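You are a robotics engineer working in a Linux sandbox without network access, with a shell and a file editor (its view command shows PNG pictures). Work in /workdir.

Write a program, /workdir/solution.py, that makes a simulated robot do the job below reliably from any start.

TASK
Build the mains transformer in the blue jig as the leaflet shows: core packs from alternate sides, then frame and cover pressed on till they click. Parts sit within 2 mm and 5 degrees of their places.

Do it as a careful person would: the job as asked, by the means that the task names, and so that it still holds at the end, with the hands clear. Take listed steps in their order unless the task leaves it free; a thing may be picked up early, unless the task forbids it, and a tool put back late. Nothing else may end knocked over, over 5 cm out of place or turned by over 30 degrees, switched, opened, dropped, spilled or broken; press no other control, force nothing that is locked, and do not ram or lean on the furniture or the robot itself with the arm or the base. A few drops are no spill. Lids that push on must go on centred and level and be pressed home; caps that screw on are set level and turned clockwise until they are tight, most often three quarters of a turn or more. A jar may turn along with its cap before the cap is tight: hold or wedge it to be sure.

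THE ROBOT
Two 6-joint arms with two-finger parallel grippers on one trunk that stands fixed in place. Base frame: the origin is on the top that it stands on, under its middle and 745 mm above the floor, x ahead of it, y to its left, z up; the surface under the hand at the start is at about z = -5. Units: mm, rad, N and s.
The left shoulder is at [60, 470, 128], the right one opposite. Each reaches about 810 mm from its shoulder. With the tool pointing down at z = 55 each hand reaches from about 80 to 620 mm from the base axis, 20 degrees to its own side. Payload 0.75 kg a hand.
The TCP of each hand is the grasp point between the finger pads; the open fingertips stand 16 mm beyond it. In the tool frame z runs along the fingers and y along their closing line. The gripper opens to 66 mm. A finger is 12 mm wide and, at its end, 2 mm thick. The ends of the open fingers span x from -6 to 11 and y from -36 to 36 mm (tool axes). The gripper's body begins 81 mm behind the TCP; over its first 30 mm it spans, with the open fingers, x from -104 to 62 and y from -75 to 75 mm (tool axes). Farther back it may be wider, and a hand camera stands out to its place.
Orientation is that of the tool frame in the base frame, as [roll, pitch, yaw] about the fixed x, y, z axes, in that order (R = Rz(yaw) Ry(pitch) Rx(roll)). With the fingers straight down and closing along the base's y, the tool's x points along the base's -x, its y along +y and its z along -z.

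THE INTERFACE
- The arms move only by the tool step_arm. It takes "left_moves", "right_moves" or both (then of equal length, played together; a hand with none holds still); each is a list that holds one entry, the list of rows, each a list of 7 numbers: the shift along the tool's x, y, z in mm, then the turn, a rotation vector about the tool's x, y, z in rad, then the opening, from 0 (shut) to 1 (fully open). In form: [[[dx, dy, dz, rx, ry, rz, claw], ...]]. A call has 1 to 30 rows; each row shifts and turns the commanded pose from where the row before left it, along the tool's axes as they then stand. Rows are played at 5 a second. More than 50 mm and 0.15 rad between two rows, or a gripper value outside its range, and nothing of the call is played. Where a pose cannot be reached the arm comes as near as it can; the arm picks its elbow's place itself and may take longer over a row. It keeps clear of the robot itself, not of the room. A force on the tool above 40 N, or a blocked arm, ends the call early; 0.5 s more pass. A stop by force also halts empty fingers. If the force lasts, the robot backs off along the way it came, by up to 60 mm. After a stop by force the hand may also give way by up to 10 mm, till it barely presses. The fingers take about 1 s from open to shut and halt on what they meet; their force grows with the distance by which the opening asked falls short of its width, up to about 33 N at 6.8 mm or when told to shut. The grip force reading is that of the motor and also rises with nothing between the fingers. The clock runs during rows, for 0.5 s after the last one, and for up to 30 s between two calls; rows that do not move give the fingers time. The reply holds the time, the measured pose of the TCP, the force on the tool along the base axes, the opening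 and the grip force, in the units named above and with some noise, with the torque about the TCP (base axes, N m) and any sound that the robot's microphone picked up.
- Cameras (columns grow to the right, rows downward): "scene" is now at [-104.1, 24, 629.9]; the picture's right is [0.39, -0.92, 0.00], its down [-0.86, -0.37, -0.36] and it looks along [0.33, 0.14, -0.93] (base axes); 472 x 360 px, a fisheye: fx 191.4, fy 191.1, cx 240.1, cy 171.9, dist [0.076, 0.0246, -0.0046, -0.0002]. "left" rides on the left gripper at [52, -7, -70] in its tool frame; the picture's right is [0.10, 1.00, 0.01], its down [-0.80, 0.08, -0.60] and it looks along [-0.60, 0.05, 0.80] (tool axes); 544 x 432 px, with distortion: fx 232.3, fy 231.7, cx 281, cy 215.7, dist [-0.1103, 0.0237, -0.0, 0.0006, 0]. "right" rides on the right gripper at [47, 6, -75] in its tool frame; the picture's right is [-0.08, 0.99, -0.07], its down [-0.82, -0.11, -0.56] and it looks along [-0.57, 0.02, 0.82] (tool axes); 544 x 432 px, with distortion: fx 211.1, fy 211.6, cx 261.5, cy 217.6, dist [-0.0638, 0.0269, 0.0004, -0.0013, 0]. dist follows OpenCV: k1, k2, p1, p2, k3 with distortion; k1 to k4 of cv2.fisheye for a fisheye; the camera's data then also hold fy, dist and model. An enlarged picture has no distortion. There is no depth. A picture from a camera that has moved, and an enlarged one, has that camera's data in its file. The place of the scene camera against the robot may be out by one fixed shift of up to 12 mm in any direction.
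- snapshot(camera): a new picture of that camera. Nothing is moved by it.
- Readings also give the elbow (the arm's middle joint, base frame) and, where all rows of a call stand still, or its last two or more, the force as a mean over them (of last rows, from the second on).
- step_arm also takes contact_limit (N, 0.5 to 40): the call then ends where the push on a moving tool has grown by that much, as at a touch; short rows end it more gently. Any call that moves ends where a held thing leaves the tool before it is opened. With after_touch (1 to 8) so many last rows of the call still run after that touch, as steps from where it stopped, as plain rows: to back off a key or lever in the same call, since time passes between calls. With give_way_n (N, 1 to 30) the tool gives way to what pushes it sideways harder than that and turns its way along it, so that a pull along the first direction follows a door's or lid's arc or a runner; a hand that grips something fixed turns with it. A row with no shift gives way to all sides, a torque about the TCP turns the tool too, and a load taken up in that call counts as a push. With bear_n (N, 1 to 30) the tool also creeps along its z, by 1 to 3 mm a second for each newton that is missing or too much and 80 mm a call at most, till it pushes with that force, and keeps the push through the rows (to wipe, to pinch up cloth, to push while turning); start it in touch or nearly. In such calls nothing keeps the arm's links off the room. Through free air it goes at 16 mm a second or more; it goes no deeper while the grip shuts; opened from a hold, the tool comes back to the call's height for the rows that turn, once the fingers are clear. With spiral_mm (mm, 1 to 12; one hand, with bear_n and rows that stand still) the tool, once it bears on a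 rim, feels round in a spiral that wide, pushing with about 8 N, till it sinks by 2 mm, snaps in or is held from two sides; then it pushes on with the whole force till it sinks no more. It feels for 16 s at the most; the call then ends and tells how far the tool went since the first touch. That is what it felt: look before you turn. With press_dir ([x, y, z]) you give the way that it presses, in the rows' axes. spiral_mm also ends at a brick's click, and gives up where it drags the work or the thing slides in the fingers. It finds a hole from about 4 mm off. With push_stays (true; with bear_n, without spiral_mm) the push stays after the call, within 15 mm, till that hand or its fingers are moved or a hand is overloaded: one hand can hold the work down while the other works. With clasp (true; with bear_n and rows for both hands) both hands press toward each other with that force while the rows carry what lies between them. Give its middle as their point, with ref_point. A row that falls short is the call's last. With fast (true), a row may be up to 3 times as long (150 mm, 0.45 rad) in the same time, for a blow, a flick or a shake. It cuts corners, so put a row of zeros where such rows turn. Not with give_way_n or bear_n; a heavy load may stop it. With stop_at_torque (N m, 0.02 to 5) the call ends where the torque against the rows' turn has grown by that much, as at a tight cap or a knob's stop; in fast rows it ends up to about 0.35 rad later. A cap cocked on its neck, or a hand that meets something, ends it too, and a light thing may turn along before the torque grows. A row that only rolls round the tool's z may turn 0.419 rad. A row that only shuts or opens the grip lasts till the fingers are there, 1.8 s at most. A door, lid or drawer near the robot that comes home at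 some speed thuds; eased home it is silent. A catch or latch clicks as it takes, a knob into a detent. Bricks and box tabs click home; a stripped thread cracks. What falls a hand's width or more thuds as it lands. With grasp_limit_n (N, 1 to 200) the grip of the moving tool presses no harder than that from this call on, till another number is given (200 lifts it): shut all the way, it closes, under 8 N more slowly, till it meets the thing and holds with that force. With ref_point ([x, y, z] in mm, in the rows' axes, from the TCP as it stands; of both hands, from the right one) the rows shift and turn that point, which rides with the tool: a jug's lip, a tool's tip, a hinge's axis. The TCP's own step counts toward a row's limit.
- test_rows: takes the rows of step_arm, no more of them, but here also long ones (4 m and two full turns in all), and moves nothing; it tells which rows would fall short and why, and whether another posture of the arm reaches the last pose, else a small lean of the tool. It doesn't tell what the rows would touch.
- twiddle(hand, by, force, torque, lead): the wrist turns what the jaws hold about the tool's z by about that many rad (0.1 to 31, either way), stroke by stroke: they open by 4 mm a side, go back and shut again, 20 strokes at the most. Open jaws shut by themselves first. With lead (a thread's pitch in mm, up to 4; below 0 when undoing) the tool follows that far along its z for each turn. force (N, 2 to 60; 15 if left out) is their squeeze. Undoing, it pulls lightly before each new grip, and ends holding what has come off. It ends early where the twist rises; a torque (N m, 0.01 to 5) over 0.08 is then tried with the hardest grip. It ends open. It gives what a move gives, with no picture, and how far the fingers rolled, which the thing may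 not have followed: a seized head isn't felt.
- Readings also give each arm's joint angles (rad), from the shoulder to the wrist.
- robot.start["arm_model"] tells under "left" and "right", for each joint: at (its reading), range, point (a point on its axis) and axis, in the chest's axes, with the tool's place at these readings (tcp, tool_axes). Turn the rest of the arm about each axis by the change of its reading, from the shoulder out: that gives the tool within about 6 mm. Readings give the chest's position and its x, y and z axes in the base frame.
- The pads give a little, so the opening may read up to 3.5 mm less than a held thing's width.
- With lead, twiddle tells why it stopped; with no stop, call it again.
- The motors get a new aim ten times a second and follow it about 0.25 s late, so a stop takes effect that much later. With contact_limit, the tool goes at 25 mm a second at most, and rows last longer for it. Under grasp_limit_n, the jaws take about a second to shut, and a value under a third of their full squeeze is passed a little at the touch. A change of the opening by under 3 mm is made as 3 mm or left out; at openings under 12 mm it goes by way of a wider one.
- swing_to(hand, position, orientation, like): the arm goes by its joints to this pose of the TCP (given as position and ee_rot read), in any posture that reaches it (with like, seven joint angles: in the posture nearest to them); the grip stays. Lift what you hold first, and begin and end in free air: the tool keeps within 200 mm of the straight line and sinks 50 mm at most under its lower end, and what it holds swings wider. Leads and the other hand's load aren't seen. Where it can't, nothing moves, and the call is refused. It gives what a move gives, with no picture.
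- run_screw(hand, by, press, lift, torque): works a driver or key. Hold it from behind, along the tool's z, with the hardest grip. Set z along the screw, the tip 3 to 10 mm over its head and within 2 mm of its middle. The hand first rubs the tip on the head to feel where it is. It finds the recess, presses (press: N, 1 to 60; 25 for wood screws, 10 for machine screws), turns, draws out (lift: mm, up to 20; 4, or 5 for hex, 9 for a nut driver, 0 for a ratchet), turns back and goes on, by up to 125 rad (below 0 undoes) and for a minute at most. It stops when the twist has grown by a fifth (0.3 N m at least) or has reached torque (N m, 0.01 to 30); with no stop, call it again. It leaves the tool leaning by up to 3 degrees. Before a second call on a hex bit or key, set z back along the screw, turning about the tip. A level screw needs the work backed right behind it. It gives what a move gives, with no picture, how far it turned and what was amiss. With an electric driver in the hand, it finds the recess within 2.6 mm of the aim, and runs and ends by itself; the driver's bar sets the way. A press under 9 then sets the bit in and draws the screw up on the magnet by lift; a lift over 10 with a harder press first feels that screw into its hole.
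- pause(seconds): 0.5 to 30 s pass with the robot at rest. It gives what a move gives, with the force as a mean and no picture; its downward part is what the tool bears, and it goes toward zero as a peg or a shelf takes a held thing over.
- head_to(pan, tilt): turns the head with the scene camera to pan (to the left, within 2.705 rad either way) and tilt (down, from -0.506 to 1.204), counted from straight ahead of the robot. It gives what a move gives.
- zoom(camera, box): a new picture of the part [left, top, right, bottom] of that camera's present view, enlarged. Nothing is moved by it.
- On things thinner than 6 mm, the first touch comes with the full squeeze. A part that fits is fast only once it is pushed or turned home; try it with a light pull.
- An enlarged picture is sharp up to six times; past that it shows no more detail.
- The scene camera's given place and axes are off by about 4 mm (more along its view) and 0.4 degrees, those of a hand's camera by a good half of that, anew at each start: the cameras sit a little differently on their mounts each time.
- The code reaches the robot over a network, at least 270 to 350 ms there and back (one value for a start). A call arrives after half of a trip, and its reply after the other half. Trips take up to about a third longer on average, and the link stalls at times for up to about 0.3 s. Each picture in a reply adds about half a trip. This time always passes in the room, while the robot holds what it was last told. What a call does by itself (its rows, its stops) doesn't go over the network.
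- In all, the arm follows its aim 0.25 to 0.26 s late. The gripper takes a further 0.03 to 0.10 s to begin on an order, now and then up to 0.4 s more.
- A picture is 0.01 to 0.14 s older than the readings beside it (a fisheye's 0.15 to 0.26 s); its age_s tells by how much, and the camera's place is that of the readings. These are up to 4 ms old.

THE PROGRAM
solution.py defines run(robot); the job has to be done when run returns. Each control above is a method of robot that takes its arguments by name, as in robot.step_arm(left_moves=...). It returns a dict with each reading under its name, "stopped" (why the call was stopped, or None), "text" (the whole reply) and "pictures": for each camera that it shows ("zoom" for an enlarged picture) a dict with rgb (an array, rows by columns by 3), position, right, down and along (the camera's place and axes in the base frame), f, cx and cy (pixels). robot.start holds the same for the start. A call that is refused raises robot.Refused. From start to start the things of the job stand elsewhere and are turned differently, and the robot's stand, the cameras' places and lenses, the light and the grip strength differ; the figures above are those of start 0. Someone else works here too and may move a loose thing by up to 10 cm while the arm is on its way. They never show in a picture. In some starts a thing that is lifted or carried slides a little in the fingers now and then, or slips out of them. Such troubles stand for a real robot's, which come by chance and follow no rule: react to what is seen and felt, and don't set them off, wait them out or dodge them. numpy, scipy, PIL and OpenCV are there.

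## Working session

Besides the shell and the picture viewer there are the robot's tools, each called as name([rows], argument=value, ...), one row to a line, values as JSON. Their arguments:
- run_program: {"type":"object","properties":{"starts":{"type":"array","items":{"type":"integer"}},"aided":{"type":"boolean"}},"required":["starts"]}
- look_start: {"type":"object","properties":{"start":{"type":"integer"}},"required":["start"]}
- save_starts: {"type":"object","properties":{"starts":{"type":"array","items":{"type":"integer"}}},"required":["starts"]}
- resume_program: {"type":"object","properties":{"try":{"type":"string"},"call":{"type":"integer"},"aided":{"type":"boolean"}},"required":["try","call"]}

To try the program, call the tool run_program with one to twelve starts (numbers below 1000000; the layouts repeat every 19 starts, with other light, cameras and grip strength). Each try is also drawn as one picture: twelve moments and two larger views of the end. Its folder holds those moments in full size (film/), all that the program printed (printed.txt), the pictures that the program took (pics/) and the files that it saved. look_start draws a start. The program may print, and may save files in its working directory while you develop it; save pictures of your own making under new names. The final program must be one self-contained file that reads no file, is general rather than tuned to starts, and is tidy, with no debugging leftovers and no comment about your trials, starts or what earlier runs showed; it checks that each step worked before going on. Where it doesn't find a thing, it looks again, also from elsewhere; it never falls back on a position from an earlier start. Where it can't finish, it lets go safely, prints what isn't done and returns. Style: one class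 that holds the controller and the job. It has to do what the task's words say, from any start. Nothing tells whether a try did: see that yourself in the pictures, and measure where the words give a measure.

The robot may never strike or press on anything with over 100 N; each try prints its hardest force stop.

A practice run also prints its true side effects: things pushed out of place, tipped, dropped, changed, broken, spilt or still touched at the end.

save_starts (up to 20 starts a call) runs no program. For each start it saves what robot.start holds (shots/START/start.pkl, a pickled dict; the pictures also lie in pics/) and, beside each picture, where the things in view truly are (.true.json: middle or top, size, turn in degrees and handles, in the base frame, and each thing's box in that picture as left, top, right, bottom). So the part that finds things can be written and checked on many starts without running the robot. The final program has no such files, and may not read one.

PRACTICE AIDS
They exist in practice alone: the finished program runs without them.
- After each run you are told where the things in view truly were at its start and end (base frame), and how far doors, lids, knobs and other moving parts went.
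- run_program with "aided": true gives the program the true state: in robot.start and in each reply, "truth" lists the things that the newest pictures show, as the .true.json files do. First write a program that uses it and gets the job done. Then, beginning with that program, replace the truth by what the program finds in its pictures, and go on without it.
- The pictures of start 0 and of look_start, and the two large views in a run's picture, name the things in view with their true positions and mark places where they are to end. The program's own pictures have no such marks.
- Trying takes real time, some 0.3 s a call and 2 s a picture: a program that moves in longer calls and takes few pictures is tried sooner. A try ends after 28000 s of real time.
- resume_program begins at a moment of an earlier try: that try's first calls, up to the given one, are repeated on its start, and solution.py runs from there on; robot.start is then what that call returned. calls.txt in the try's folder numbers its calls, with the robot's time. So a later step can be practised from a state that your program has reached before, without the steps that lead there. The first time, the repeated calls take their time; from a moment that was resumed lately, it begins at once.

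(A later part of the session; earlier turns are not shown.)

```bash
cd /workdir && cat src/g_look.py
```

```text
    # ---- looking with a hand camera

    def zoom(self, camera, lens, points):
        """An enlarged picture that covers points given in the camera's frame."""
        uv, size = project(lens, points), np.array(lens["rgb"].shape[1::-1])
        low, high = np.clip(uv.min(0), 0, size - 60), np.clip(uv.max(0), 60, size)
        centre, half = (low + high) / 2, np.maximum((high - low) / 2, 30)
        box = np.r_[np.maximum(centre - half, 0), np.minimum(centre + half, size)]
        return self.robot.zoom(camera=camera, box=box.astype(int).tolist())["pictures"]["zoom"]

    def camera(self):
        return self.tool() @ self.arm.mount_fix @ self.arm.mount

    def hand_view(self, points, margin):
        local = apply(inv(self.camera()), points)[:, None] + block(both(margin), both(margin), [0])
        picture = self.zoom(self.arm.hand, self.arm.lens, local.reshape(-1, 3))
        return make_view(picture, self.tool() @ self.arm.mount_fix @ inv(self.read())
                         @ camera_pose(picture))

    def in_hand(self):
        return moved(self.held, self.tool())

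    def in_the_way(self, body):
        """What may hide parts of a body from the hand camera."""
        near = [b for b in self.things() + ([self.in_hand()] if self.held else [])
                if norm(middle(b) - middle(body)) < 170
                and (b.shape is not body.shape or norm(middle(b) - middle(body)) > 5)]
        return [Body(fingers_shape(self.opening()), self.tool()), *near]

    def calibrate_camera(self):
        """Finds how the camera truly sits against the fingers."""
        view = self.hand_view([self.tool()[:3, 3]], 55)
        fingers = Body(fingers_shape(self.opening()), self.tool())
        guesses = [moved(fingers, frame(at=view.pose[:3, 2] * d)) for d in range(-8, 9, 2)]
        best = max((fit(view, guess, (), spread(3, 3, 0.004, 0.004), fingers.pose, 1.0)
                    for guess in sweep(view, guesses, (), 9, 3, 0.5, 1.0)),
                   key=lambda found: found.support)
        DBG.view('fingers', view, [best.body], (), best.support, gap(fingers.pose, best.body.pose))  # dbg
        if best.support > 0.5:
            self.arm.mount_fix = inv(best.body.pose) @ fingers.pose @ self.arm.mount_fix
            self.arm.calibrated = True

    def sensitivity(self, body, slots):
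        """How the seen pose of a body departs from the believed one with each unknown."""
        q, tool, at = self.joints(), self.tool(), body.pose[:3, 3]
        joints = jacobian(self.arm.shoulder, q + self.arm.errors[:6], at) @ self.sag(q)
        axes = np.kron(np.eye(2), tool[:3, :3])
        axes[:3, 3:] = np.cross(tool[:3, :3].T, at - tool[:3, 3]).T
        rates = np.zeros((6, len(self.doubt)))
        rates[:, self.arm.slots] = -np.c_[joints, axes, axes]
        rates[:3, SCALE_SLOT] = self.camera()[:3, 3] - at
        rates[:, slots] = np.eye(6)
        return rates

    def forget(self, slots, doubt, keep=0.0):
        """Lets what is known of some unknowns fade towards a given doubt."""
        self.doubt[slots] *= keep
        self.doubt[:, slots] *= keep
        self.doubt[slots, slots] += (1 - keep ** 2) * np.square(doubt)

    def learn(self, body, slots, found):
        """Updates the arms' errors, the scale, the jig and a body from a sight of it."""
        errors, scale, jig = [arm.errors for arm in self.arms], self.scale, self.jig
        seen, information = inv(self.camera()) @ found.body.pose, found.information[:6, :6]
        noise = spread(0.1, 0.1, 0.002, 0.002)[:6, :6]
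        weight = np.linalg.solve(9 * np.eye(6) + information @ noise, information)
        change, now = np.zeros(len(self.doubt)), body

        def corrected(old, by):
            return Body(old.shape, nudged(old.pose, by), self.scale)

        for _ in range(3):
            rates = self.sensitivity(now, slots)
            gain = self.doubt @ rates.T @ np.linalg.solve(
                np.eye(6) + weight @ rates @ self.doubt @ rates.T, weight)
            sighted = self.camera() @ frame(seen[:3, :3], seen[:3, 3] * self.scale / scale)
            change = gain @ (gap(now.pose, sighted) + rates @ change)
            for arm, before in zip(self.arms, errors):
                arm.errors = before + change[arm.slots]
            self.scale = scale * np.exp(change[SCALE_SLOT])
            self.jig, now = corrected(jig, change[JIG_SLOTS]), corrected(body, change[slots])
        self.doubt -= gain @ rates @ self.doubt
        self.doubt = (self.doubt + self.doubt.T) / 2
        return now

    def match(self, view, body, doubt, axis=(0, 0, 1)):
        """The best fit of a body that may be off by a doubt, turned mainly about one axis."""
        others, sight = self.in_the_way(body), middle(body) - view.pose[:3, 3]
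        far, size = norm(sight), norm(body.shape.high - body.shape.low) / 2
        reach = 3 * np.sqrt(np.linalg.eigvalsh(doubt[:3, :3])[-1])
        cell = float(np.clip(reach / 12, 0.5, size / 30))

        def steps(limit, step):
            count = min(int(limit / step), 7)
            return np.arange(-count, count + 1) * max(step, limit / 7)

        turns = steps(3 * np.sqrt(axis @ doubt[3:6, 3:6] @ axis), 2 * cell / size)
        depths = steps(2.5 * np.sqrt(sight @ doubt[:3, :3] @ sight) / far ** 2, 2.5 * cell / size)
        guesses = [moved(rocked(body, np.multiply(axis, angle)), frame(at=sight * share))
                   for angle in turns for share in depths]
        starts = [body]
        if reach > 2:
            starts += sweep(view, guesses, others, reach, 3, cell, 2 * cell)
        fits = [fit(view, start, others, doubt, body.pose, 2 * cell) for start in starts]

        def merit(seen):
            off = gap(body.pose, seen.pose)
            return likeness(view, seen, others) - 0.005 * off @ np.linalg.solve(doubt[:6, :6], off)

        best = max((f._replace(support=merit(f.body)) for f in fits), key=lambda f: f.support)
        DBG.view('match ' + body.shape.name, view, [best.body], others, best.support, gap(body.pose, best.body.pose), prior=body, doubt=doubt)  # dbg
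        return best

    def locate(self, body, slots, also=()):
        """Looks at a body and learns from it; None if it isn't there."""
        self.steady()
        if not (self.arm.calibrated or self.held):
            self.calibrate_camera()
        travelled = norm(gap(self.arm.looked_from, self.read()) * [1, 1, 1, 150, 150, 150])
        keep = np.exp(-(travelled + 3) / 150)
        self.forget(self.arm.slots[16:], ARM_DOUBT[16:], keep)
        self.arm.errors[16:] *= keep
        self.arm.looked_from = self.read()
        body = body._replace(scale=self.scale)
        rates, doubt = self.sensitivity(body, slots), spread(0.5, 0.5, 0.004, 0.006)
        doubt[:6, :6] += 1.5 * rates @ self.doubt @ rates.T
        margin = 6 + 2.5 * np.sqrt(np.diag(doubt)[:2].max())
        self.view = self.hand_view(np.concatenate([corners(b) for b in (body, *also)]), margin)
        found = self.match(self.view, body, doubt)
        if found.support < 0.55 or (body.shape is I_PACK and hue_share(
                self.view, found.body, self.in_the_way(body),
                table_colour(self.view.picture["rgb"])) < 0.25):
            return None
        return self.learn(body, slots, found)

    def viewpoints(self, point, heights, margin):
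        """Joint angles with some room at which the camera sees a point between the fingers."""
        eye, poses = (self.arm.mount_fix @ self.arm.mount)[:3, 3], []
        for height, pitch, yaw in itertools.product(heights, (0, -0.3, 0.3), range(0, 360, 30)):
            pose = turn(z=yaw * DEG) @ DOWN @ turn(y=pitch)
            sight = pose[:3, :3] @ ((20, 0, TIP[2]) - eye)
            pose = frame(at=point - apply(pose, eye)) @ pose
            poses.append(frame(at=sight * (self.table() + height - pose[2, 3]) / sight[2]) @ pose)
        return [self.joints_for(pose) for pose in poses if self.room_at(pose) > margin]

    def calibrate_arm(self):
        """Looks at the jig from several sides, which shows the errors of the arm's joints.

        Tells how often the jig was seen.
        """
        visited, sights = [], 0
        for heights, margin in (((190, 260), 45), ((130, 190), 25), ((120, 230), 20),
                                ((120,), 20)):
            poses = self.viewpoints(self.jig.pose[:3, 3], heights, margin)
            if not poses:
                continue
            q = max(poses, key=lambda q: min(
                (norm((q - v) * (2, 2, 2, 1, 2, 0.6)) for v in visited),
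                default=-norm(q - self.joints())))
            visited.append(q)
            self.travel(q)
            sights += self.locate(self.jig, JIG_SLOTS) is not None
            DBG.say('cal', self.arm.hand, self.arm.errors[:10] * 1e3, self.scale, self.jig.pose[:3, 3], yaw_of(self.jig.pose) / DEG)  # dbg
        return sights

    # ---- looking with the scene camera

    def overview(self, pan):
        self.note(self.robot.head_to(pan=float(pan), tilt=1.15))
        self.scene = self.robot.snapshot(camera="scene")["pictures"]["scene"]
        return self.scene

    def scene_view(self, point, half):
        """An enlarged view of the table about a point, past the camera's pole."""
        pan = np.clip(np.round(np.arctan2(point[1], point[0] + 30) / 0.75), -3, 3) * 0.75
        if abs(pan - self.reading["head pan, tilt"][0]) > 0.1:
            self.overview(pan)
        around = point + block((-half, 0, half), (-half, 0, half), [0])
        picture = self.zoom("scene", self.scene,
                            apply(inv(self.scene_fix @ camera_pose(self.scene)), around))
        return make_view(picture, self.scene_fix @ camera_pose(picture))

    def find_jig(self):
        for pan in (0.0, 1.5, -1.5, 0.75, -0.75, 2.25, -2.25):
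            picture = self.overview(pan)
            _, tone = table_plan(picture, np.arange(-100, 400, 10), np.arange(-300, 300, 10), 0)
            for slab in blue_slabs(picture, np.median(tone, (0, 1)), 5):
                view = self.scene_view(slab[:3, 3], 140)
                guesses = [Body(JIG, shift(z=20) @ slab @ turn(z=a * DEG), scale)
                           for a in range(-8, 9, 2) for scale in np.arange(0.88, 1.13, 0.03)]
                for guess in sweep(view, guesses, [POLE], 30, 3, 2):
                    found = fit(view, grounded(view, guess, -5), [POLE],
                                spread(20, 0.5, 0.003, 0.1, 0.05), reach=4)
                    DBG.view('scene jig', view, [found.body], [POLE], found.support)  # dbg
                    if found.support > 0.65:
                        pose = found.body.pose
                        self.jig = placed(found.body, flat(*pose[:3, 3], yaw_of(pose)))
                        self.scale, self.scene_jig = found.body.scale, pose[:3, 3]
                        return
        raise RuntimeError("the jig was not found")

    def find_leaflet(self):
        """Finds the leaflet, and lets the jig's x run from its reader's left to right."""
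        found = []
        for pan in (2.25, 0.0, -2.25, 1.2, -1.2):
            found.append(match_leaflet(self.overview(pan), self.table(), self.jig.pose[:3, 3]))
            if found[-1][0] > 0.7:
                break
        score, leaflet = max(found, key=lambda item: item[0])
        DBG.say('leaflet', score, leaflet.pose[:3, 3], yaw_of(leaflet.pose) / DEG)  # dbg
        if score < 0.5:
            raise RuntimeError("the leaflet was not found")
        self.fixtures.append(leaflet)
        if leaflet.pose[:3, 0] @ self.jig.pose[:3, 0] < 0:
            self.jig = placed(self.jig, self.jig.pose @ turn(z=np.pi))

    # ---- finding the parts

    def busy_spots(self, view, centre, white, fingers):
        """The spots of a tile that show something, their hues and what hides them."""
        for spot in centre + block(*[np.arange(-105, 106, 70)] * 2, [0]):
            points, others = spot + block(*[np.arange(-36, 37, 2)] * 2, [15]), []
            for body in (*self.fixtures, *fingers):
                hidden = hides(body, view.pose[:3, 3], points, 8)
                points, others = points[~hidden], others + [body] * bool(hidden.any())
            uv = pixels(view, points)
            uv = (uv[inside(view, uv)] / 2).astype(int)
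            if len(uv) < 100:
                continue
            hue = hues(colours(view, points), white)
            if (edge_maps(view, 2)[:, uv[:, 1], uv[:, 0]].max(0) > 0.5).sum() >= 25:
                yield spot, hue, others + [b for b in self.things() if clearance(b, spot) < 80]
            elif len(uv) > 1300 and hue["grey"].mean() > 0.97 and all(
                    norm(spot - known) > 50 for known in self.free_spots):
                self.free_spots.append(spot)

    def levels(self, spot, disorder):
        """The heights over the table at which a part may lie about a spot."""
        levels = [0]
        if disorder == LEANING and clearance(self.jig, spot) < 40:
            top = max((corners(part)[:, 2].max() for part in self.built), default=0)
            near = np.abs(spot - self.jig.pose[:3, 3])[:2].max() < 55
            levels += list(DECK + np.arange(-3, top * near, 20))
        return levels

    def scan(self, view, centre, shapes, disorder, fingers=()):
        """Rates where parts might lie in one tile of the table."""
        white, found = table_colour(view.picture["rgb"]), []
        for spot, hue, others in self.busy_spots(view, centre, white, fingers):
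            for shape, level, how in itertools.product(
                    shapes, self.levels(spot, disorder), {min(disorder, LYING), disorder}):
                needed = list(shape.patches)[:2 if how == LYING else 1]
                if all(hue[name].sum() < 15 for name in needed):
                    continue
                resting = is_pack(shape) and disorder < LEANING
                guesses = [set_on(Body(shape, pose, 1.0 if is_rest(shape) else self.scale),
                                  spot + (0, 0, level + REST * resting))
                           for pose in attitudes(shape, how)]
                for score, body in search(view, guesses, 42, others, white, how == LEANING):
                    if resting and not on_rest(view, body, white):
                        body = grounded(view, body, spot[2])
                    found.append((score, body))
        DBG.view('scan', view, [b for s, b in sorted(found, key=lambda f: -f[0]) if s > 0.5], fingers, max([s for s, b in found], default=0), doubt=centre)  # dbg
        return found

    def missing(self):
        """The shapes of the things that still matter and whose places are not known."""
        shapes = RESTS + [step.shape for step in STEPS[len(self.built):]]
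        for part in self.loose:
            del shapes[[shape.name for shape in shapes].index(part.shape.name)]
        return {shape.name: shape for shape in shapes}

    def can_lie(self, body):
        """Whether a body has room where it is and something to lie on."""
        parts = [part for part in self.loose if not is_rest(part.shape)]
        for part in [] if is_rest(body.shape) else parts:
            below = middle(body)[2] < corners(part)[:, 2].max()
            if twins(body, part) or (below and overlap(body, part, -5)):
                return False
        if (any(collides(body, other) for other in self.things())
                or any(clearance(other, middle(body)) < 0 for other in self.fixtures)):
            return False
        sunk = moved(body, shift(z=-8))
        return corners(sunk)[:, 2].min() < self.table() + REST or any(
            collides(sunk, other) for other in self.things())

    def adopt(self, found, least):
        """Takes the best of what a scan has found for the missing things."""
        for score, body in sorted(found, key=lambda item: (item[1].shape is I_PACK, -item[0])):
            body = body if leans(body) else levelled(body)
            doubts = sum(b.shape is body.shape and overlap(body, b, -5) for b in self.phantoms)
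            doubts += 2 * (leans(body) and not any(overlap(body, b, 8) for b in self.things()))
            if (score > least + 0.06 * doubts and body.shape.name in self.missing()
                    and self.can_lie(body)):
                self.loose.append(body)
                self.first_seen.setdefault(body.shape.name, middle(body))
                DBG.say('found', body.shape.name, score, middle(body), yaw_of(body.pose) / DEG, body.pose[2, :3])  # dbg

    def tiles(self):
        return sorted(block((-170, 110, 390), (-420, -140, 140, 420), [self.table()]),
                      key=lambda centre: np.arctan2(centre[1], centre[0] + 30))

    def survey(self, centres, shapes, disorder, least=0.5):
        """Looks tiles of the table over with the scene camera."""
        self.park()
        self.adopt([item for centre in centres for item in self.scan(
            self.scene_view(centre, 180), centre, shapes, disorder)], least)

    def scout(self, centre, shapes, disorder, least=0.65):
        """Looks one tile of the table over with a hand camera, each time from another side."""
        centre = np.array([*centre[:2], self.table()])
        for arm in sorted(self.arms, key=lambda arm: norm(arm.shoulder - centre)):
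            self.use(arm)
            poses = self.viewpoints(centre, (150,), 20)
            if poses:
                break
        else:
            return
        self.scouted.append(min(poses, key=lambda q: norm(q - self.joints()) + 5 * sum(
            np.exp(-norm((q - before) * (5, 5, 5, 1, 1, 0.5))) for before in self.scouted)))
        self.set_claw(FULL_OPENING)
        self.travel(self.scouted[-1])
        view = self.hand_view(centre + block(both(110), both(110), [0]), 10)
        fingers = [Body(fingers_shape(self.opening()), self.tool())]
        for shape in shapes:
            if shape.name in self.missing():
                self.adopt(self.scan(view, centre, [shape], disorder, fingers), least)

    def look_for(self, shape, last_seen, disorder=UPRIGHT):
        """Looks for a part around where it was last seen, and everywhere if there is no other."""
        near = np.array([*last_seen[:2], self.table()])
        close = [(self.scout, near, disorder, 0.75), (self.survey, [near], UPRIGHT, 0.8),
                 (self.scout, near, LEANING, 0.65), (self.scout, near, LEANING, 0.6)]
        grid = sorted(block(range(-200, 601, 160), range(-560, 561, 160), [self.table()]),
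                      key=lambda centre: norm(centre - near))
        wide = [(self.survey, self.tiles(), LYING, 0.65)]
        wide += [(self.scout, centre, LEANING, 0.65) for centre in grid]
        for k, (look, where, how, least) in enumerate(close + wide):
            if shape.name not in self.missing() or (k >= len(close) and self.parts(shape)):
                return
            look(where, [shape], how, least)

    def parts(self, shape):
        """The loose parts of a shape, with their numbers."""
        return [item for item in enumerate(self.loose) if item[1].shape is shape]

    def find_parts(self):
        """The scene camera finds the parts; a hand camera makes sure of the packs."""
        self.survey(self.tiles(), [COIL, FRAME, COVER, E_PACK, I_PACK], UPRIGHT)
        for pack, rest in zip((E_PACK, I_PACK), RESTS):
            spots = np.array([middle(part) for _, part in self.parts(pack)])
            self.loose = [part for part in self.loose if part.shape is not pack]
            for _ in range(2):
                if len(spots) and {pack.name, rest.name} & set(self.missing()):
                    centre = spots[norms(spots - spots[0]) < 140].mean(0)
                    self.scout(centre, [pack, rest], UPRIGHT, 0.6)
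```

```bash
cd /workdir && sed -n 1,380p src/h_job.py
```

```text
    # ---- choosing a grasp

    def grips(self, shape):
        """Costs and tool poses, in the part's frame, of the ways to hold it in the jig."""
        for (yaw, dear), (x, z, off), pitch in itertools.product(*GRIPS[shape.name], PITCHES):
            yield dear + off, tips_at(flat(x * self.scale, 0, z * self.scale, yaw * DEG), pitch)

    def any_grips(self, shape):
        """The same for all the ways in which a part can be carried."""
        yaws, spots = GRIPS[shape.name]
        for k, side, pitch in itertools.product(range(4), (0, -1, 1), np.arange(-31, 32) * 0.1):
            aside = side * OFF_CENTRE[shape.name][k % 2]
            if aside or not side:
                spot = turn(z=k * 90 * DEG) @ shift(aside * self.scale, 0, spots[0][1] * self.scale)
                unusual = all((k * 90 - yaw) % 180 for yaw, _ in yaws)
                yield 0.7 * unusual + 0.8 * abs(side), tips_at(spot, pitch)

    def width(self, shape, grip):
        return WIDTHS[shape.name][np.abs(grip[:2, 1]).argmax()] * self.scale

    def site(self, step):
        """A part's place on the jig; the later parts follow the coil's play in its pocket."""
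        place = frame(step.pose[:3, :3], step.pose[:3, 3] * self.scale)
        if step.shape is COIL:
            return place
        coil = self.built[0].pose
        play = np.clip(apply(coil, (0, 0, 45))[:2], -0.7, 0.7)
        return flat(*play, 0, yaw_of(coil)) @ place

    def entry(self, step):
        return self.site(step) @ frame(at=np.multiply(ENTRY[step.shape.name], self.scale))

    def arrival(self, step):
        return self.entry(step) @ shift(*ARRIVAL[step.shape.name])

    def strain(self, *tools):
        """How awkward these tool poses are; infinite if one of them cannot be taken."""
        room, lean = np.inf, lean_of(tools[0])
        for tool in tools:
            room = min(room, self.room_at(tool)) if lean < MOST_LEAN else 0
            if room < 3:
                return np.inf
        q = self.joints_for(tools[0])
        return (2 * max(0, abs(q[5]) - 2.6) + 2 * max(0, 1.0 - q[2]) + 0.5 * lean + 1.5 * lean ** 2
                + 0.04 * max(0, 20 - room) + 0.1 * max(0, 10 - room))

    def pick_cost(self, part, grip, index=None):
        """How awkward it is to take a part with this grip, between its neighbours."""
        pick, width = part.pose @ grip, self.width(part.shape, grip)
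        hover, opening = pick @ shift(z=-HOVER), min(FULL_OPENING, width + 14)
        cost = self.strain(pick, hover)
        if cost == np.inf:
            return cost
        spare = min(leeway([self.joints_for(pick)], opening),
                    leeway([self.joints_for(hover)], FULL_OPENING))
        cost += 0.3 * max(0, 8 - spare) if spare > -1 else np.inf
        points = apply(pick, swept(round(width), round(opening)))
        raised = corners(part)[:, 2].min() > self.table() + REST / 2
        room = min(points[:, 2].min() + 3 - self.table(), *(
            clearance(body, points).min()
            for k, body in enumerate([*self.loose, *self.assembly(), self.jig, *self.fixtures])
            if k != index and not (raised and is_rest(body.shape))))
        return cost + 0.4 * max(0, 5 - room) + 5 * (room < 0.7)

    def each_arm(self):
        """Lets each arm be the working one in turn, for planning; gives the cost of the change."""
        working = self.arm
        for self.arm in self.arms:
            yield 0.2 * (self.arm is not working)
        self.arm = working

    def plans(self, step, parts):
        """The ways to take one of these loose parts straight to its place."""
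        poses = [self.jig.pose @ pose(step) for pose in (self.site, self.entry, self.arrival)]
        poses.append(shift(z=25) @ poses[-1])
        turned = [(index, rocked(part, (0, 0, angle))) for index, part in parts
                  for angle in (0, np.pi)[:1 if part.shape is E_PACK else 2]
                  if up_of(part)[2] > 0 and not leans(part)]
        plans = []
        for change in self.each_arm():
            for cost, grip in self.grips(step.shape):
                cost += change + self.strain(*(pose @ grip for pose in poses))
                plans += [Plan(cost + self.pick_cost(part, grip, k), self.arm, k, part, grip)
                          for k, part in turned if cost < np.inf]
        return cheapest(plans)

    def relays(self, step, parts):
        """The ways to take one of these parts and set it down where it lies better."""
        holds = []
        for change in self.each_arm():
            holds += [Plan(cost + change + self.pick_cost(part, grip, k), self.arm, k, part, grip)
                      for cost, grip in self.any_grips(step.shape) for k, part in parts]
        return self.with_berths(step, cheapest(holds))

    def clear_spots(self, part):
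        """Spots on the table that have been seen empty, first those between a part and the jig."""
        near = 0.7 * self.jig.pose[:3, 3] + 0.3 * middle(part)
        return sorted((spot for spot in self.free_spots if all(
            clearance(body, spot + (0, 0, 5)) > 55 for body in self.things() + self.fixtures)),
            key=lambda spot: norm(spot - near))

    def berths(self, step, holds, face):
        """Adds to ways of holding a part where to set it down on this face."""
        fitting = sorted((hold for hold in holds if lean_of(face @ hold.grip) < MOST_LEAN),
                         key=lambda hold: hold.cost + 2 * lean_of(face @ hold.grip) ** 2)[:12]
        plans = []
        for spot in self.clear_spots(fitting[0].part)[:16] if fitting else []:
            for yaw in np.arange(0, 360, 45) * DEG:
                berth = set_on(Body(step.shape, turn(z=yaw) @ face, self.scale), spot)
                ways = cheapest([
                    hold._replace(cost=hold.cost + self.pick_cost(berth, hold.grip))
                    for _ in self.each_arm() for hold in fitting if hold.arm is self.arm])
                onward = [4 * tilt_of(face)]
                if ways and face is FACES[0]:
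                    onward = [plan.cost for plan in self.plans(step, [(None, berth)])]
                plans += [way._replace(cost=way.cost + more + 2, berth=berth)
                          for way, more in zip(ways, onward[:1])]
            if len(plans) > 8:
                break
        return plans

    def with_berths(self, step, holds):
        return cheapest(plan for face in FACES for plan in self.berths(step, holds, face))

    # ---- taking a part

    def inspect(self, index):
        """Measures a loose part and its neighbours from above; False if it isn't there."""
        tilt = 0.003 + 0.08 * leans(self.loose[index])
        self.forget(PART_SLOTS, (7, 7, 6, tilt, tilt, 0.04))
        near = [k for k, b in enumerate(self.loose)
                if k != index and overlap(b, self.loose[index], 25) and not is_rest(b.shape)]
        part = self.locate(self.loose[index], PART_SLOTS, [self.loose[k] for k in near])
        if part is None:
            return False
        self.loose[index] = part
        for k in near:
            other = self.loose[k]
            found = self.match(self.view, other, spread(5, 2.5, 0.005, 0.04))
            if found.support > 0.7:
                self.loose[k] = found.body
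        if part.shape is I_PACK or (part.shape is COIL and not up_of(part)[2]):
            same, other = (self.match(self.view, body, spread(1.5, 1, tilt, 0.01))
                           for body in (part, lookalike(part)))
            if other.support > same.support + 0.05:
                self.loose[index] = other.body
        return True

    def grasp(self, index, grip):
        """Takes a part that has just been measured from above; False if it has gone.

        A grasp that fails is not tried again in the same way.
        """
        part = self.loose[index]
        width = self.width(part.shape, grip)
        clear = TIP[2] + 6 - apply(inv(part.pose @ grip), corners(part))[:, 2].min()
        self.arm.refused.append(self.joints_for(part.pose @ grip))
        self.set_claw(width + 14)
        self.glide(part.pose @ grip @ shift(z=-clear - 2), 6.0)
        part = self.locate(part, PART_SLOTS)
        if part is None:
            return False
        self.loose[index], pick = part, part.pose @ grip
        self.settle(pick @ shift(z=-clear), 1.5, 3.0)
        self.glide(pick, 2.5)
        self.settle(pick, 1.0, 0.8)
        relative, around = inv(self.tool()) @ part.pose, norm(self.miss(pick)[:3]) < 3
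        if around:
            self.set_claw(0)
        DBG.say('closed', self.opening(), width, self.reading[self.arm.hand + '_grip_force'], self.miss(pick)[:3])  # dbg
        if not around or abs(self.opening() + 1 - width) > 4:
            raise RuntimeError(f"the fingers did not close on the {part.shape.name}")
        del self.loose[index], self.arm.refused[-1]
        self.grip = grip
        self.held = placed(part, nudged(inv(grip), gap(inv(grip), relative) * (1, 0, 1, 0, 1, 0)))
        if part.shape is E_PACK and overlap(part, self.assembly()[0]):
            self.glide(part.pose @ shift(-30) @ grip)
        self.rise(18)
        return True

    def holding(self):
        return self.held and abs(self.opening() + 1 - self.width(self.held.shape, self.grip)) < 5

    def check_held(self, play=0.2):
        """Measures how the part sits in the fingers, where it may have slid down or turned."""
        self.steady()
        self.held = self.held._replace(scale=self.scale)
        part, tool = self.in_hand(), self.tool()
        if not self.holding():
            raise RuntimeError(f"the {part.shape.name} slipped out of the fingers")
        view, others = self.hand_view(corners(part), 12), self.in_the_way(part)
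        shown, whole = (len(outline(view, part, hiding)[0]) for hiding in (others, others[:1]))
        covered, axes, fits = shown < max(0.7 * whole, 40), np.eye(7), []
        axes[:6, :6] = np.kron(np.eye(2), tool[:3, :3])
        for aside, pitch in ((play, 0.025), (4, 0.18)):
            doubt = np.diag(np.square([aside, play / 2, aside, 0.01, pitch, 0.01, 0]))
            found = self.match(view, part, axes @ doubt @ axes.T + spread(0, 3, 0, 0), tool[:3, 1])
            fits.append(found._replace(support=found.support - 0.06 * len(fits)))
            if covered or found.support > 0.8:
                break
        found = max(fits, key=lambda found: found.support)
        grip = inv(found.body.pose) @ tool
        slid = gap(self.grip @ frame(at=TIP), grip @ frame(at=TIP))
        credible = found.support > (0.7 if covered else 0.5) and norm(slid[:3]) < 14
        if credible:
            self.held = placed(part, inv(grip))
        if not covered and (not credible or norm(slid[3:]) > 0.25):
            self.chances = 0
            raise RuntimeError(f"the {part.shape.name} has shifted in the fingers")

    def obstructs(self, part):
        """Whether a loose part lies on the jig or on another part."""
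        return overlap(part, self.jig, -5) or any(
            overlap(part, other, -5) and middle(part)[2] > middle(other)[2] + 3
            for other in self.loose if not is_rest(other.shape))

    def fetch(self, step):
        """Tries to get a part for this step into a hand."""
        if not self.parts(step.shape):
            self.look_for(step.shape, self.first_seen.get(step.shape.name, self.jig.pose[:3, 3]))
        parts = self.parts(step.shape)
        if not parts:
            raise LookupError(f"no {step.shape.name} can be found")
        parts = [(index, part) for index, part in parts if self.obstructs(part)] or parts
        plans = self.plans(step, parts)
        if not plans or plans[0].cost > 4:
            plans = cheapest(plans + self.relays(step, parts))
        if not plans:
            self.distrust(parts[0][0])
            raise RuntimeError(f"no hand can take the {step.shape.name}")
        cost, arm, index, part, grip, berth = plans[0]
        DBG.say('plan', cost, arm.hand, part.pose[:3, 3], grip[:3, 0], len(plans), berth and berth.pose[:3, 3])  # dbg
        self.loose[index] = part
        self.use(arm)
        self.set_claw(FULL_OPENING)
        self.travel(part.pose @ grip @ shift(z=-HOVER))
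        before, there = self.pick_cost(part, grip, index), self.inspect(index)
        if there and self.pick_cost(self.loose[index], grip, index) > before + 1.5:
            return
        if there and self.grasp(index, grip):
            self.chances = 0 if berth else 2
            self.check_held(0.8)
        else:
            self.rise(50)
            self.distrust(index)

    def distrust(self, index):
        """Looks anew for a part that doesn't seem to be where it was seen."""
        self.phantoms.append(self.loose.pop(index))
        self.look_for(self.phantoms[-1].shape, middle(self.phantoms[-1]))

    def release(self):
        """Opens the fingers where the hand stands, without strain in the arm."""
        self.held = None
        self.play([self.joints()])
        self.set_claw(self.opening() + 14)

    def set_down(self, berth):
        """Lowers the held part onto the table."""
        self.lower(inv(self.jig.pose) @ shift(z=-10) @ berth.pose, 0.6)
        part = levelled(self.in_hand())
        self.loose.append(set_on(part, (*middle(part)[:2], self.table())))
        self.release()
        self.rise(40)

    def lay_aside(self, step):
        """Sets the held part down where it can be taken afresh."""
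        hold = Plan(0, self.arm, None, self.in_hand(), inv(self.held.pose))
        plans = self.with_berths(step, [hold])
        if not plans:
            raise LookupError(f"there is no place to set the {step.shape.name} down")
        DBG.say('berth', plans[0].cost, middle(plans[0].berth), up_of(plans[0].berth))  # dbg
        self.travel(shift(z=20) @ plans[0].berth.pose @ inv(self.held.pose))
        self.set_down(plans[0].berth)

    # ---- putting a part in its place

    def aim(self, place):
        """The tool pose that brings the held part to a place on the jig."""
        return self.jig.pose @ place @ inv(self.held.pose)

    def off(self, place):
        """How far the held part is from a place on the jig, along the place's axes."""
        return gap(frame(), inv(self.jig.pose @ place) @ self.in_hand().pose)

    def watch(self):
        """Measures the jig and the held part from where the hand is."""
        if self.held:
            self.check_held()
        for _ in range(2):
            if self.locate(self.jig, JIG_SLOTS):
                return
            self.forget(JIG_SLOTS, (5, 5, 3, 0, 0, 0.03), 0.7)
        raise RuntimeError("the jig was not seen")

    def lower(self, place, hardest, close=1.0):
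        """Lowers the held part bit by bit, pushing harder (N) where it sticks.

        Tells whether it has come close (mm) to the height of its place.
        """
        force = 0.0
        for _ in range(60):
            height = -self.miss(self.aim(place))[2]
            DBG.say('lower', force, self.off(place) * DBG.U, self.reading[self.arm.hand + '_force'])  # dbg
            if height < close or force > hardest:
                break
            if force:
                self.trim(self.aim(shift(z=height - 1) @ place), 0.4, 2, (0, 0, -force))
            else:
                self.glide(self.aim(shift(z=max(height - 5, close - 1.8)) @ place), 2.0)
            sunk = height + self.miss(self.aim(place))[2]
            if sunk > (2 if force else 3):
                force = 0.0
            elif sunk < 0.5 or not force:
                force = 1.3 * force + 0.25
        return height < close

    def thread(self, step):
        """Eases the held E pack into the coil, by too little to tip it; tells whether it is in."""
        for _ in range(5):
            if not self.sits(0):
                break
            before, within = (self.site(step) @ shift(-x * self.scale, 0, 0.5) for x in (29, 22.5))
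            self.settle(self.aim(before), 0.5, 0.7, (0, 0, -0.1))
            self.glide(self.aim(within), 2.0)
            self.settle(self.aim(within), 1.5, 1.0, (0, 0, -0.3), 3)
            self.watch()
            standing = self.sits(0)
            leg = apply(self.in_hand().pose, np.multiply((18, 0, LAYER / 2), self.scale))
            reached = COIL.high[0] * self.scale - abs(apply(inv(self.assembly()[0].pose), leg)[0])
            DBG.say('thread', standing, reached, self.off(within) * DBG.U)  # dbg
            if standing and reached > 1.3:
                return True
            self.glide(self.way_out)
            self.watch()
        return False

    def slide(self, place):
        """Slides the held pack towards the coil, easing it sideways where it catches."""
        ahead, force = (self.jig.pose @ place)[:3, 0], 0.0
        while force <= 3 and self.off(place)[2] < 5:
            short = -self.off(place)[0]
            DBG.say('slide', force, self.off(place) * DBG.U, self.reading[self.arm.hand + '_force'])  # dbg
            if short < 0.6:
                return True
            if force:
                self.trim(self.aim(place @ shift(min(1 - short, 0))), 0.4, 1,
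                          force * ahead - (0, 0, 0.3))
            else:
                self.glide(self.aim(place @ shift(min(8 - short, 0), 0, 0.5)), 2.0)
            gained = short + self.off(place)[0]
            force = 0.0 if gained > (2 if force else 4) else 1.2 * force + 0.2
        return False

    def press(self):
        """Presses down harder and harder until it clicks."""
        q = self.joints()
        for force in np.arange(4, 40, 2.0):
            if self.clicked or norm(self.reading[self.arm.hand + "_force"]) > 33:
                break
            self.play([q] * 2, (0, 0, -force))
            DBG.say('press', force, self.reading[self.arm.hand + '_force'], gap(forward(self.arm.shoulder, q), self.read()) * DBG.U)  # dbg
        self.play([self.joints()] * 2)

    def insert(self, step):
        """Brings the held part from its entry to its place; tells whether it got there."""
        place = self.site(step)
        if step.shape.name in CLICKING:
            if self.lower(place, 6, 2.5):
                self.press()
            return self.clicked
        if step.shape is E_PACK and not self.thread(step):
            return False
        for _ in range(3):
            arrived = self.slide(place) if is_pack(step.shape) else self.lower(place, 6)
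            if arrived:
                self.settle(self.aim(place), 0.7, 1.0, (0, 0, -0.3), 6)
            self.watch()
            DBG.say('seen', self.off(place) * DBG.U)  # dbg
            off = np.abs(self.off(place)[:3]).max()
```

```bash
cd /workdir && sed -n 381,900p src/h_job.py
```

```text
            if off < 1.2 or not arrived:
                break
        return off < 2.5

    def put(self, step):
        """Puts the held part in its place on the jig."""
        self.clicked, self.chances = False, self.chances - 1
        self.travel(self.aim(self.arrival(step)))
        self.watch()
        self.settle(self.aim(self.entry(step)), 2, 2)
        self.watch()
        self.settle(self.aim(self.entry(step)), 0.5, 1.2)
        self.way_out = self.aim(self.entry(step))
        self.unsure = True
        if not self.insert(step):
            raise RuntimeError(f"the {step.shape.name} would not go home")
        self.leave_in_jig()

    def leave_in_jig(self):
        self.built.append(moved(self.in_hand(), inv(self.jig.pose)))
        self.way_out, self.clicked = None, False
        self.release()
        self.rise(22)

    # ---- checking the work

    def measure(self, k):
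        """Measures where a part sits on the jig; gives how far that is from its place."""
        part = self.assembly()[k]
        view = self.hand_view(corners(part), 14)
        for doubt, least in ((spread(1, 0.6, 0.008, 0.03), 0.6), (spread(5, 2, 0.03, 0.1), 0.75)):
            found = self.match(view, part, doubt)
            if found.support > least:
                self.built[k] = moved(found.body, inv(self.jig.pose))
                DBG.say('RESULT', k, part.shape.name, gap(frame(), inv(self.site(STEPS[k])) @ self.built[k].pose) * DBG.U)  # dbg
                return gap(frame(), inv(self.site(STEPS[k])) @ self.built[k].pose)
        return np.full(6, np.inf)

    def sits(self, k, leniency=1):
        return (np.abs(self.measure(k)) < np.multiply(TOLERANCE, leniency)).all()

    def review(self):
        """Makes sure that the coil still stands in its pocket."""
        poses = self.viewpoints(self.jig.pose[:3, 3], (130,), 20)
        for q in sorted(poses, key=lambda q: norm(q - self.joints()))[:13:6]:
            self.travel(q)
            self.watch()
            if self.sits(0, 1.5):
                return
        if poses:
            raise LookupError("the coil no longer stands in its pocket")

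    def pinch(self, spot):
        """Closes the fingers on the core at a spot of the jig, which squares what they meet.

        Gives the width that they felt.
        """
        plans = []
        for change in self.each_arm():
            for yaw, pitch in itertools.product((0, np.pi), PITCHES):
                grip = tips_at(spot @ turn(z=yaw), pitch)
                cost = self.strain(self.jig.pose @ grip, shift(z=40) @ self.jig.pose @ grip)
                turning = norm(self.joints_for(self.jig.pose @ grip) - self.joints())
                plans.append(Plan(cost + change + 0.02 * turning, self.arm, None, None, grip))
        if not cheapest(plans):
            return 0.0
        plan = cheapest(plans)[0]
        self.use(plan.arm)
        self.set_claw(FULL_OPENING)
        above = max(corners(part)[:, 2].max() for part in self.built[1:]) - spot[2, 3]
        self.travel(shift(z=above + 20) @ self.jig.pose @ plan.grip)
        self.watch()
        self.settle(shift(z=above + 7) @ self.jig.pose @ plan.grip, 1.5, 3)
        self.settle(self.jig.pose @ plan.grip, 0.7, 1.2)
        if norm(self.miss(self.jig.pose @ plan.grip)[:3]) < 3.5:
            self.set_claw(0)
        DBG.say('pinched', self.opening() / self.scale, self.miss(self.jig.pose @ plan.grip)[:3])  # dbg
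        width = (self.opening() + 1) / self.scale
        self.release()
        self.rise(above + 20)
        self.watch()
        return width

    def close_layer(self, k):
        """Squeezes the I pack of this step against its E pack; tells whether both were felt."""
        spot = self.site(STEPS[k]) @ flat(18 * self.scale, 0, 2.5, np.pi / 2)
        return abs(self.pinch(spot) - 45) < 1.5

    def square(self, k):
        """Squares the layer that this I pack completes; tells whether it sits well."""
        felt = False
        for left in range(4, -1, -1):
            self.measure(0)
            e_off, i_off = self.measure(k - 1), self.measure(k)
            seen = np.inf not in (e_off[0], i_off[0])
            if left and (min(e_off[0], i_off[0]) < -0.8 if seen else not felt):
                felt = self.close_layer(k)
                if not (felt or seen):
                    break
            elif left and 1.0 < abs(i_off[1]) < np.inf:
                self.pinch(self.site(STEPS[k]) @ shift(4.5 * self.scale, 0, 2.5))
            else:
                break
        return (np.abs([e_off, i_off]) < TOLERANCE).all() if seen else felt

    def check(self, step):
        """Looks whether the part that has just been put sits as it should."""
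        k = len(self.built) - 1
        self.watch()
        if step.shape is I_PACK:
            good = self.square(k)
        else:
            if step.shape is not COVER and k:
                self.measure(0)
            good = self.sits(k, 2 if step.shape is E_PACK else 1)
        DBG.truth('', self.jig.pose[:3, 3])  # dbg
        if not good and step.shape.name in CLICKING:
            print(f"The {step.shape.name} has clicked, but was not seen in its place.")
        elif not good:
            self.loose.append(moved(self.built.pop(), self.jig.pose))
            raise RuntimeError(f"the {step.shape.name} does not sit in its place")

    # ---- after a mishap

    def free_hand(self):
        """Gets the hand clear of the work after a mishap."""
        if self.held and self.clicked:
            self.leave_in_jig()
        way_out, self.way_out = self.way_out, None
        if self.held and not self.holding():
            self.lost, self.held = self.in_hand(), None
        if not (self.held or self.arm.claw):
            self.set_claw(self.opening() + 14)
        elif self.held and way_out is not None:
            self.glide(way_out)
        if leeway([self.joints()], self.opening()) < 3:
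            self.play([self.joints_for(shift(z=35) @ self.tool() @ shift(z=-10))])
        elif self.tool()[2, 3] < self.table() + 150:
            self.rise(45 if self.arm.adrift or not self.held else 25)
        if self.arm.adrift:
            self.reset_command()

    def recover(self):
        """Looks anew at a part that has been dropped, and at what it may have fallen on."""
        self.free_hand()
        if self.lost:
            spot = np.r_[middle(self.lost)[:2], self.table()]
            self.loose = [part for part in self.loose
                          if part.shape is not self.lost.shape or norm(middle(part) - spot) > 60]
            self.look_for(self.lost.shape, spot, LEANING)
        self.lost, self.troubled = None, False

    def stand_down(self):
        """Sets down what is still held, on a clear spot if it can, and parks the arm."""
        failures = (RuntimeError, LookupError, self.robot.Refused)
        with contextlib.suppress(*failures):
            self.free_hand()
            if self.held:
                self.lay_aside(STEPS[self.checked])
        with contextlib.suppress(*failures):
            if self.held:
                self.set_down(set_on(self.in_hand(), (*middle(self.in_hand())[:2], self.table())))
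            self.park()

    # ---- the job

    def fold_arms(self):
        for self.arm in self.arms:
            q = self.joints()
            self.play(self.along([q, np.r_[q[0], PARKED[1:5], q[5]], PARKED], 27))
            self.reset_command()

    def calibrate(self):
        """Calibrates both arms on the jig, which also shows the scene camera's error."""
        sights = 0
        for arm in self.arms:
            self.use(arm)
            sights += self.calibrate_arm()
        if not sights:
            raise RuntimeError("no hand camera has seen the jig")
        error = self.jig.pose[:3, 3] - self.scene_jig
        self.scene_fix = shift(*error[:2])
        self.fixtures[-1] = moved(self.fixtures[-1], frame(at=error))
        DBG.checkpoint(self, 'calibrated')  # dbg

    def advance(self):
        """Works on the leaflet's next step; False if that is not done yet."""
        step = STEPS[self.checked]
        DBG.checkpoint(self, step.shape.name)  # dbg
        if len(self.built) == self.checked and not self.held:
            if self.unsure and self.built:
                self.review()
                for k in range(self.checked - 1, 0, -2) if step.shape is FRAME else ():
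                    self.close_layer(k)
            self.unsure = False
            self.fetch(step)
        if self.held and self.chances:
            DBG.checkpoint(self, 'held')  # dbg
            self.put(step)
        elif self.held:
            self.lay_aside(step)
        if len(self.built) == self.checked:
            return False
        self.check(step)
        self.checked, self.unsure = self.checked + 1, False
        return True

    def persist(self, attempt, tries=4):
        """Repeats an attempt until it is through, and sorts things out after each mishap."""
        for _ in range(tries):
            try:
                if self.troubled:
                    self.recover()
                if attempt() is not False:
                    return
            except (RuntimeError, self.robot.Refused) as mishap:
                print(f"Mishap in step {self.checked + 1}: {mishap}.")
                self.troubled = True
                DBG.say('MISHAP', mishap); DBG.checkpoint(self, 'mishap')  # dbg
        raise LookupError("too many tries have failed")

    def build(self):
        try:
            for stage in (self.fold_arms, self.find_jig, self.find_leaflet, self.calibrate,
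                          self.find_parts):
                if DBG.restore(self): break  # dbg
                self.persist(stage)
            self.overview(0.0)  # dbg
            while self.checked < len(STEPS):
                self.persist(self.advance, 16)
            DBG.checkpoint(self, 'done')  # dbg
            self.persist(self.park)
            print("The transformer is built; the frame and the cover have clicked.")
        except LookupError as reason:
            self.stand_down()
            undone = ", ".join(step.shape.name for step in STEPS[self.checked:])
            print(f"Stopped, as {reason}.  Not done: {undone or 'parking the arms'}.")


def run(robot):
    robot = DBG.wrap(robot, globals())  # dbg
    TransformerBuilder(robot).build()
```

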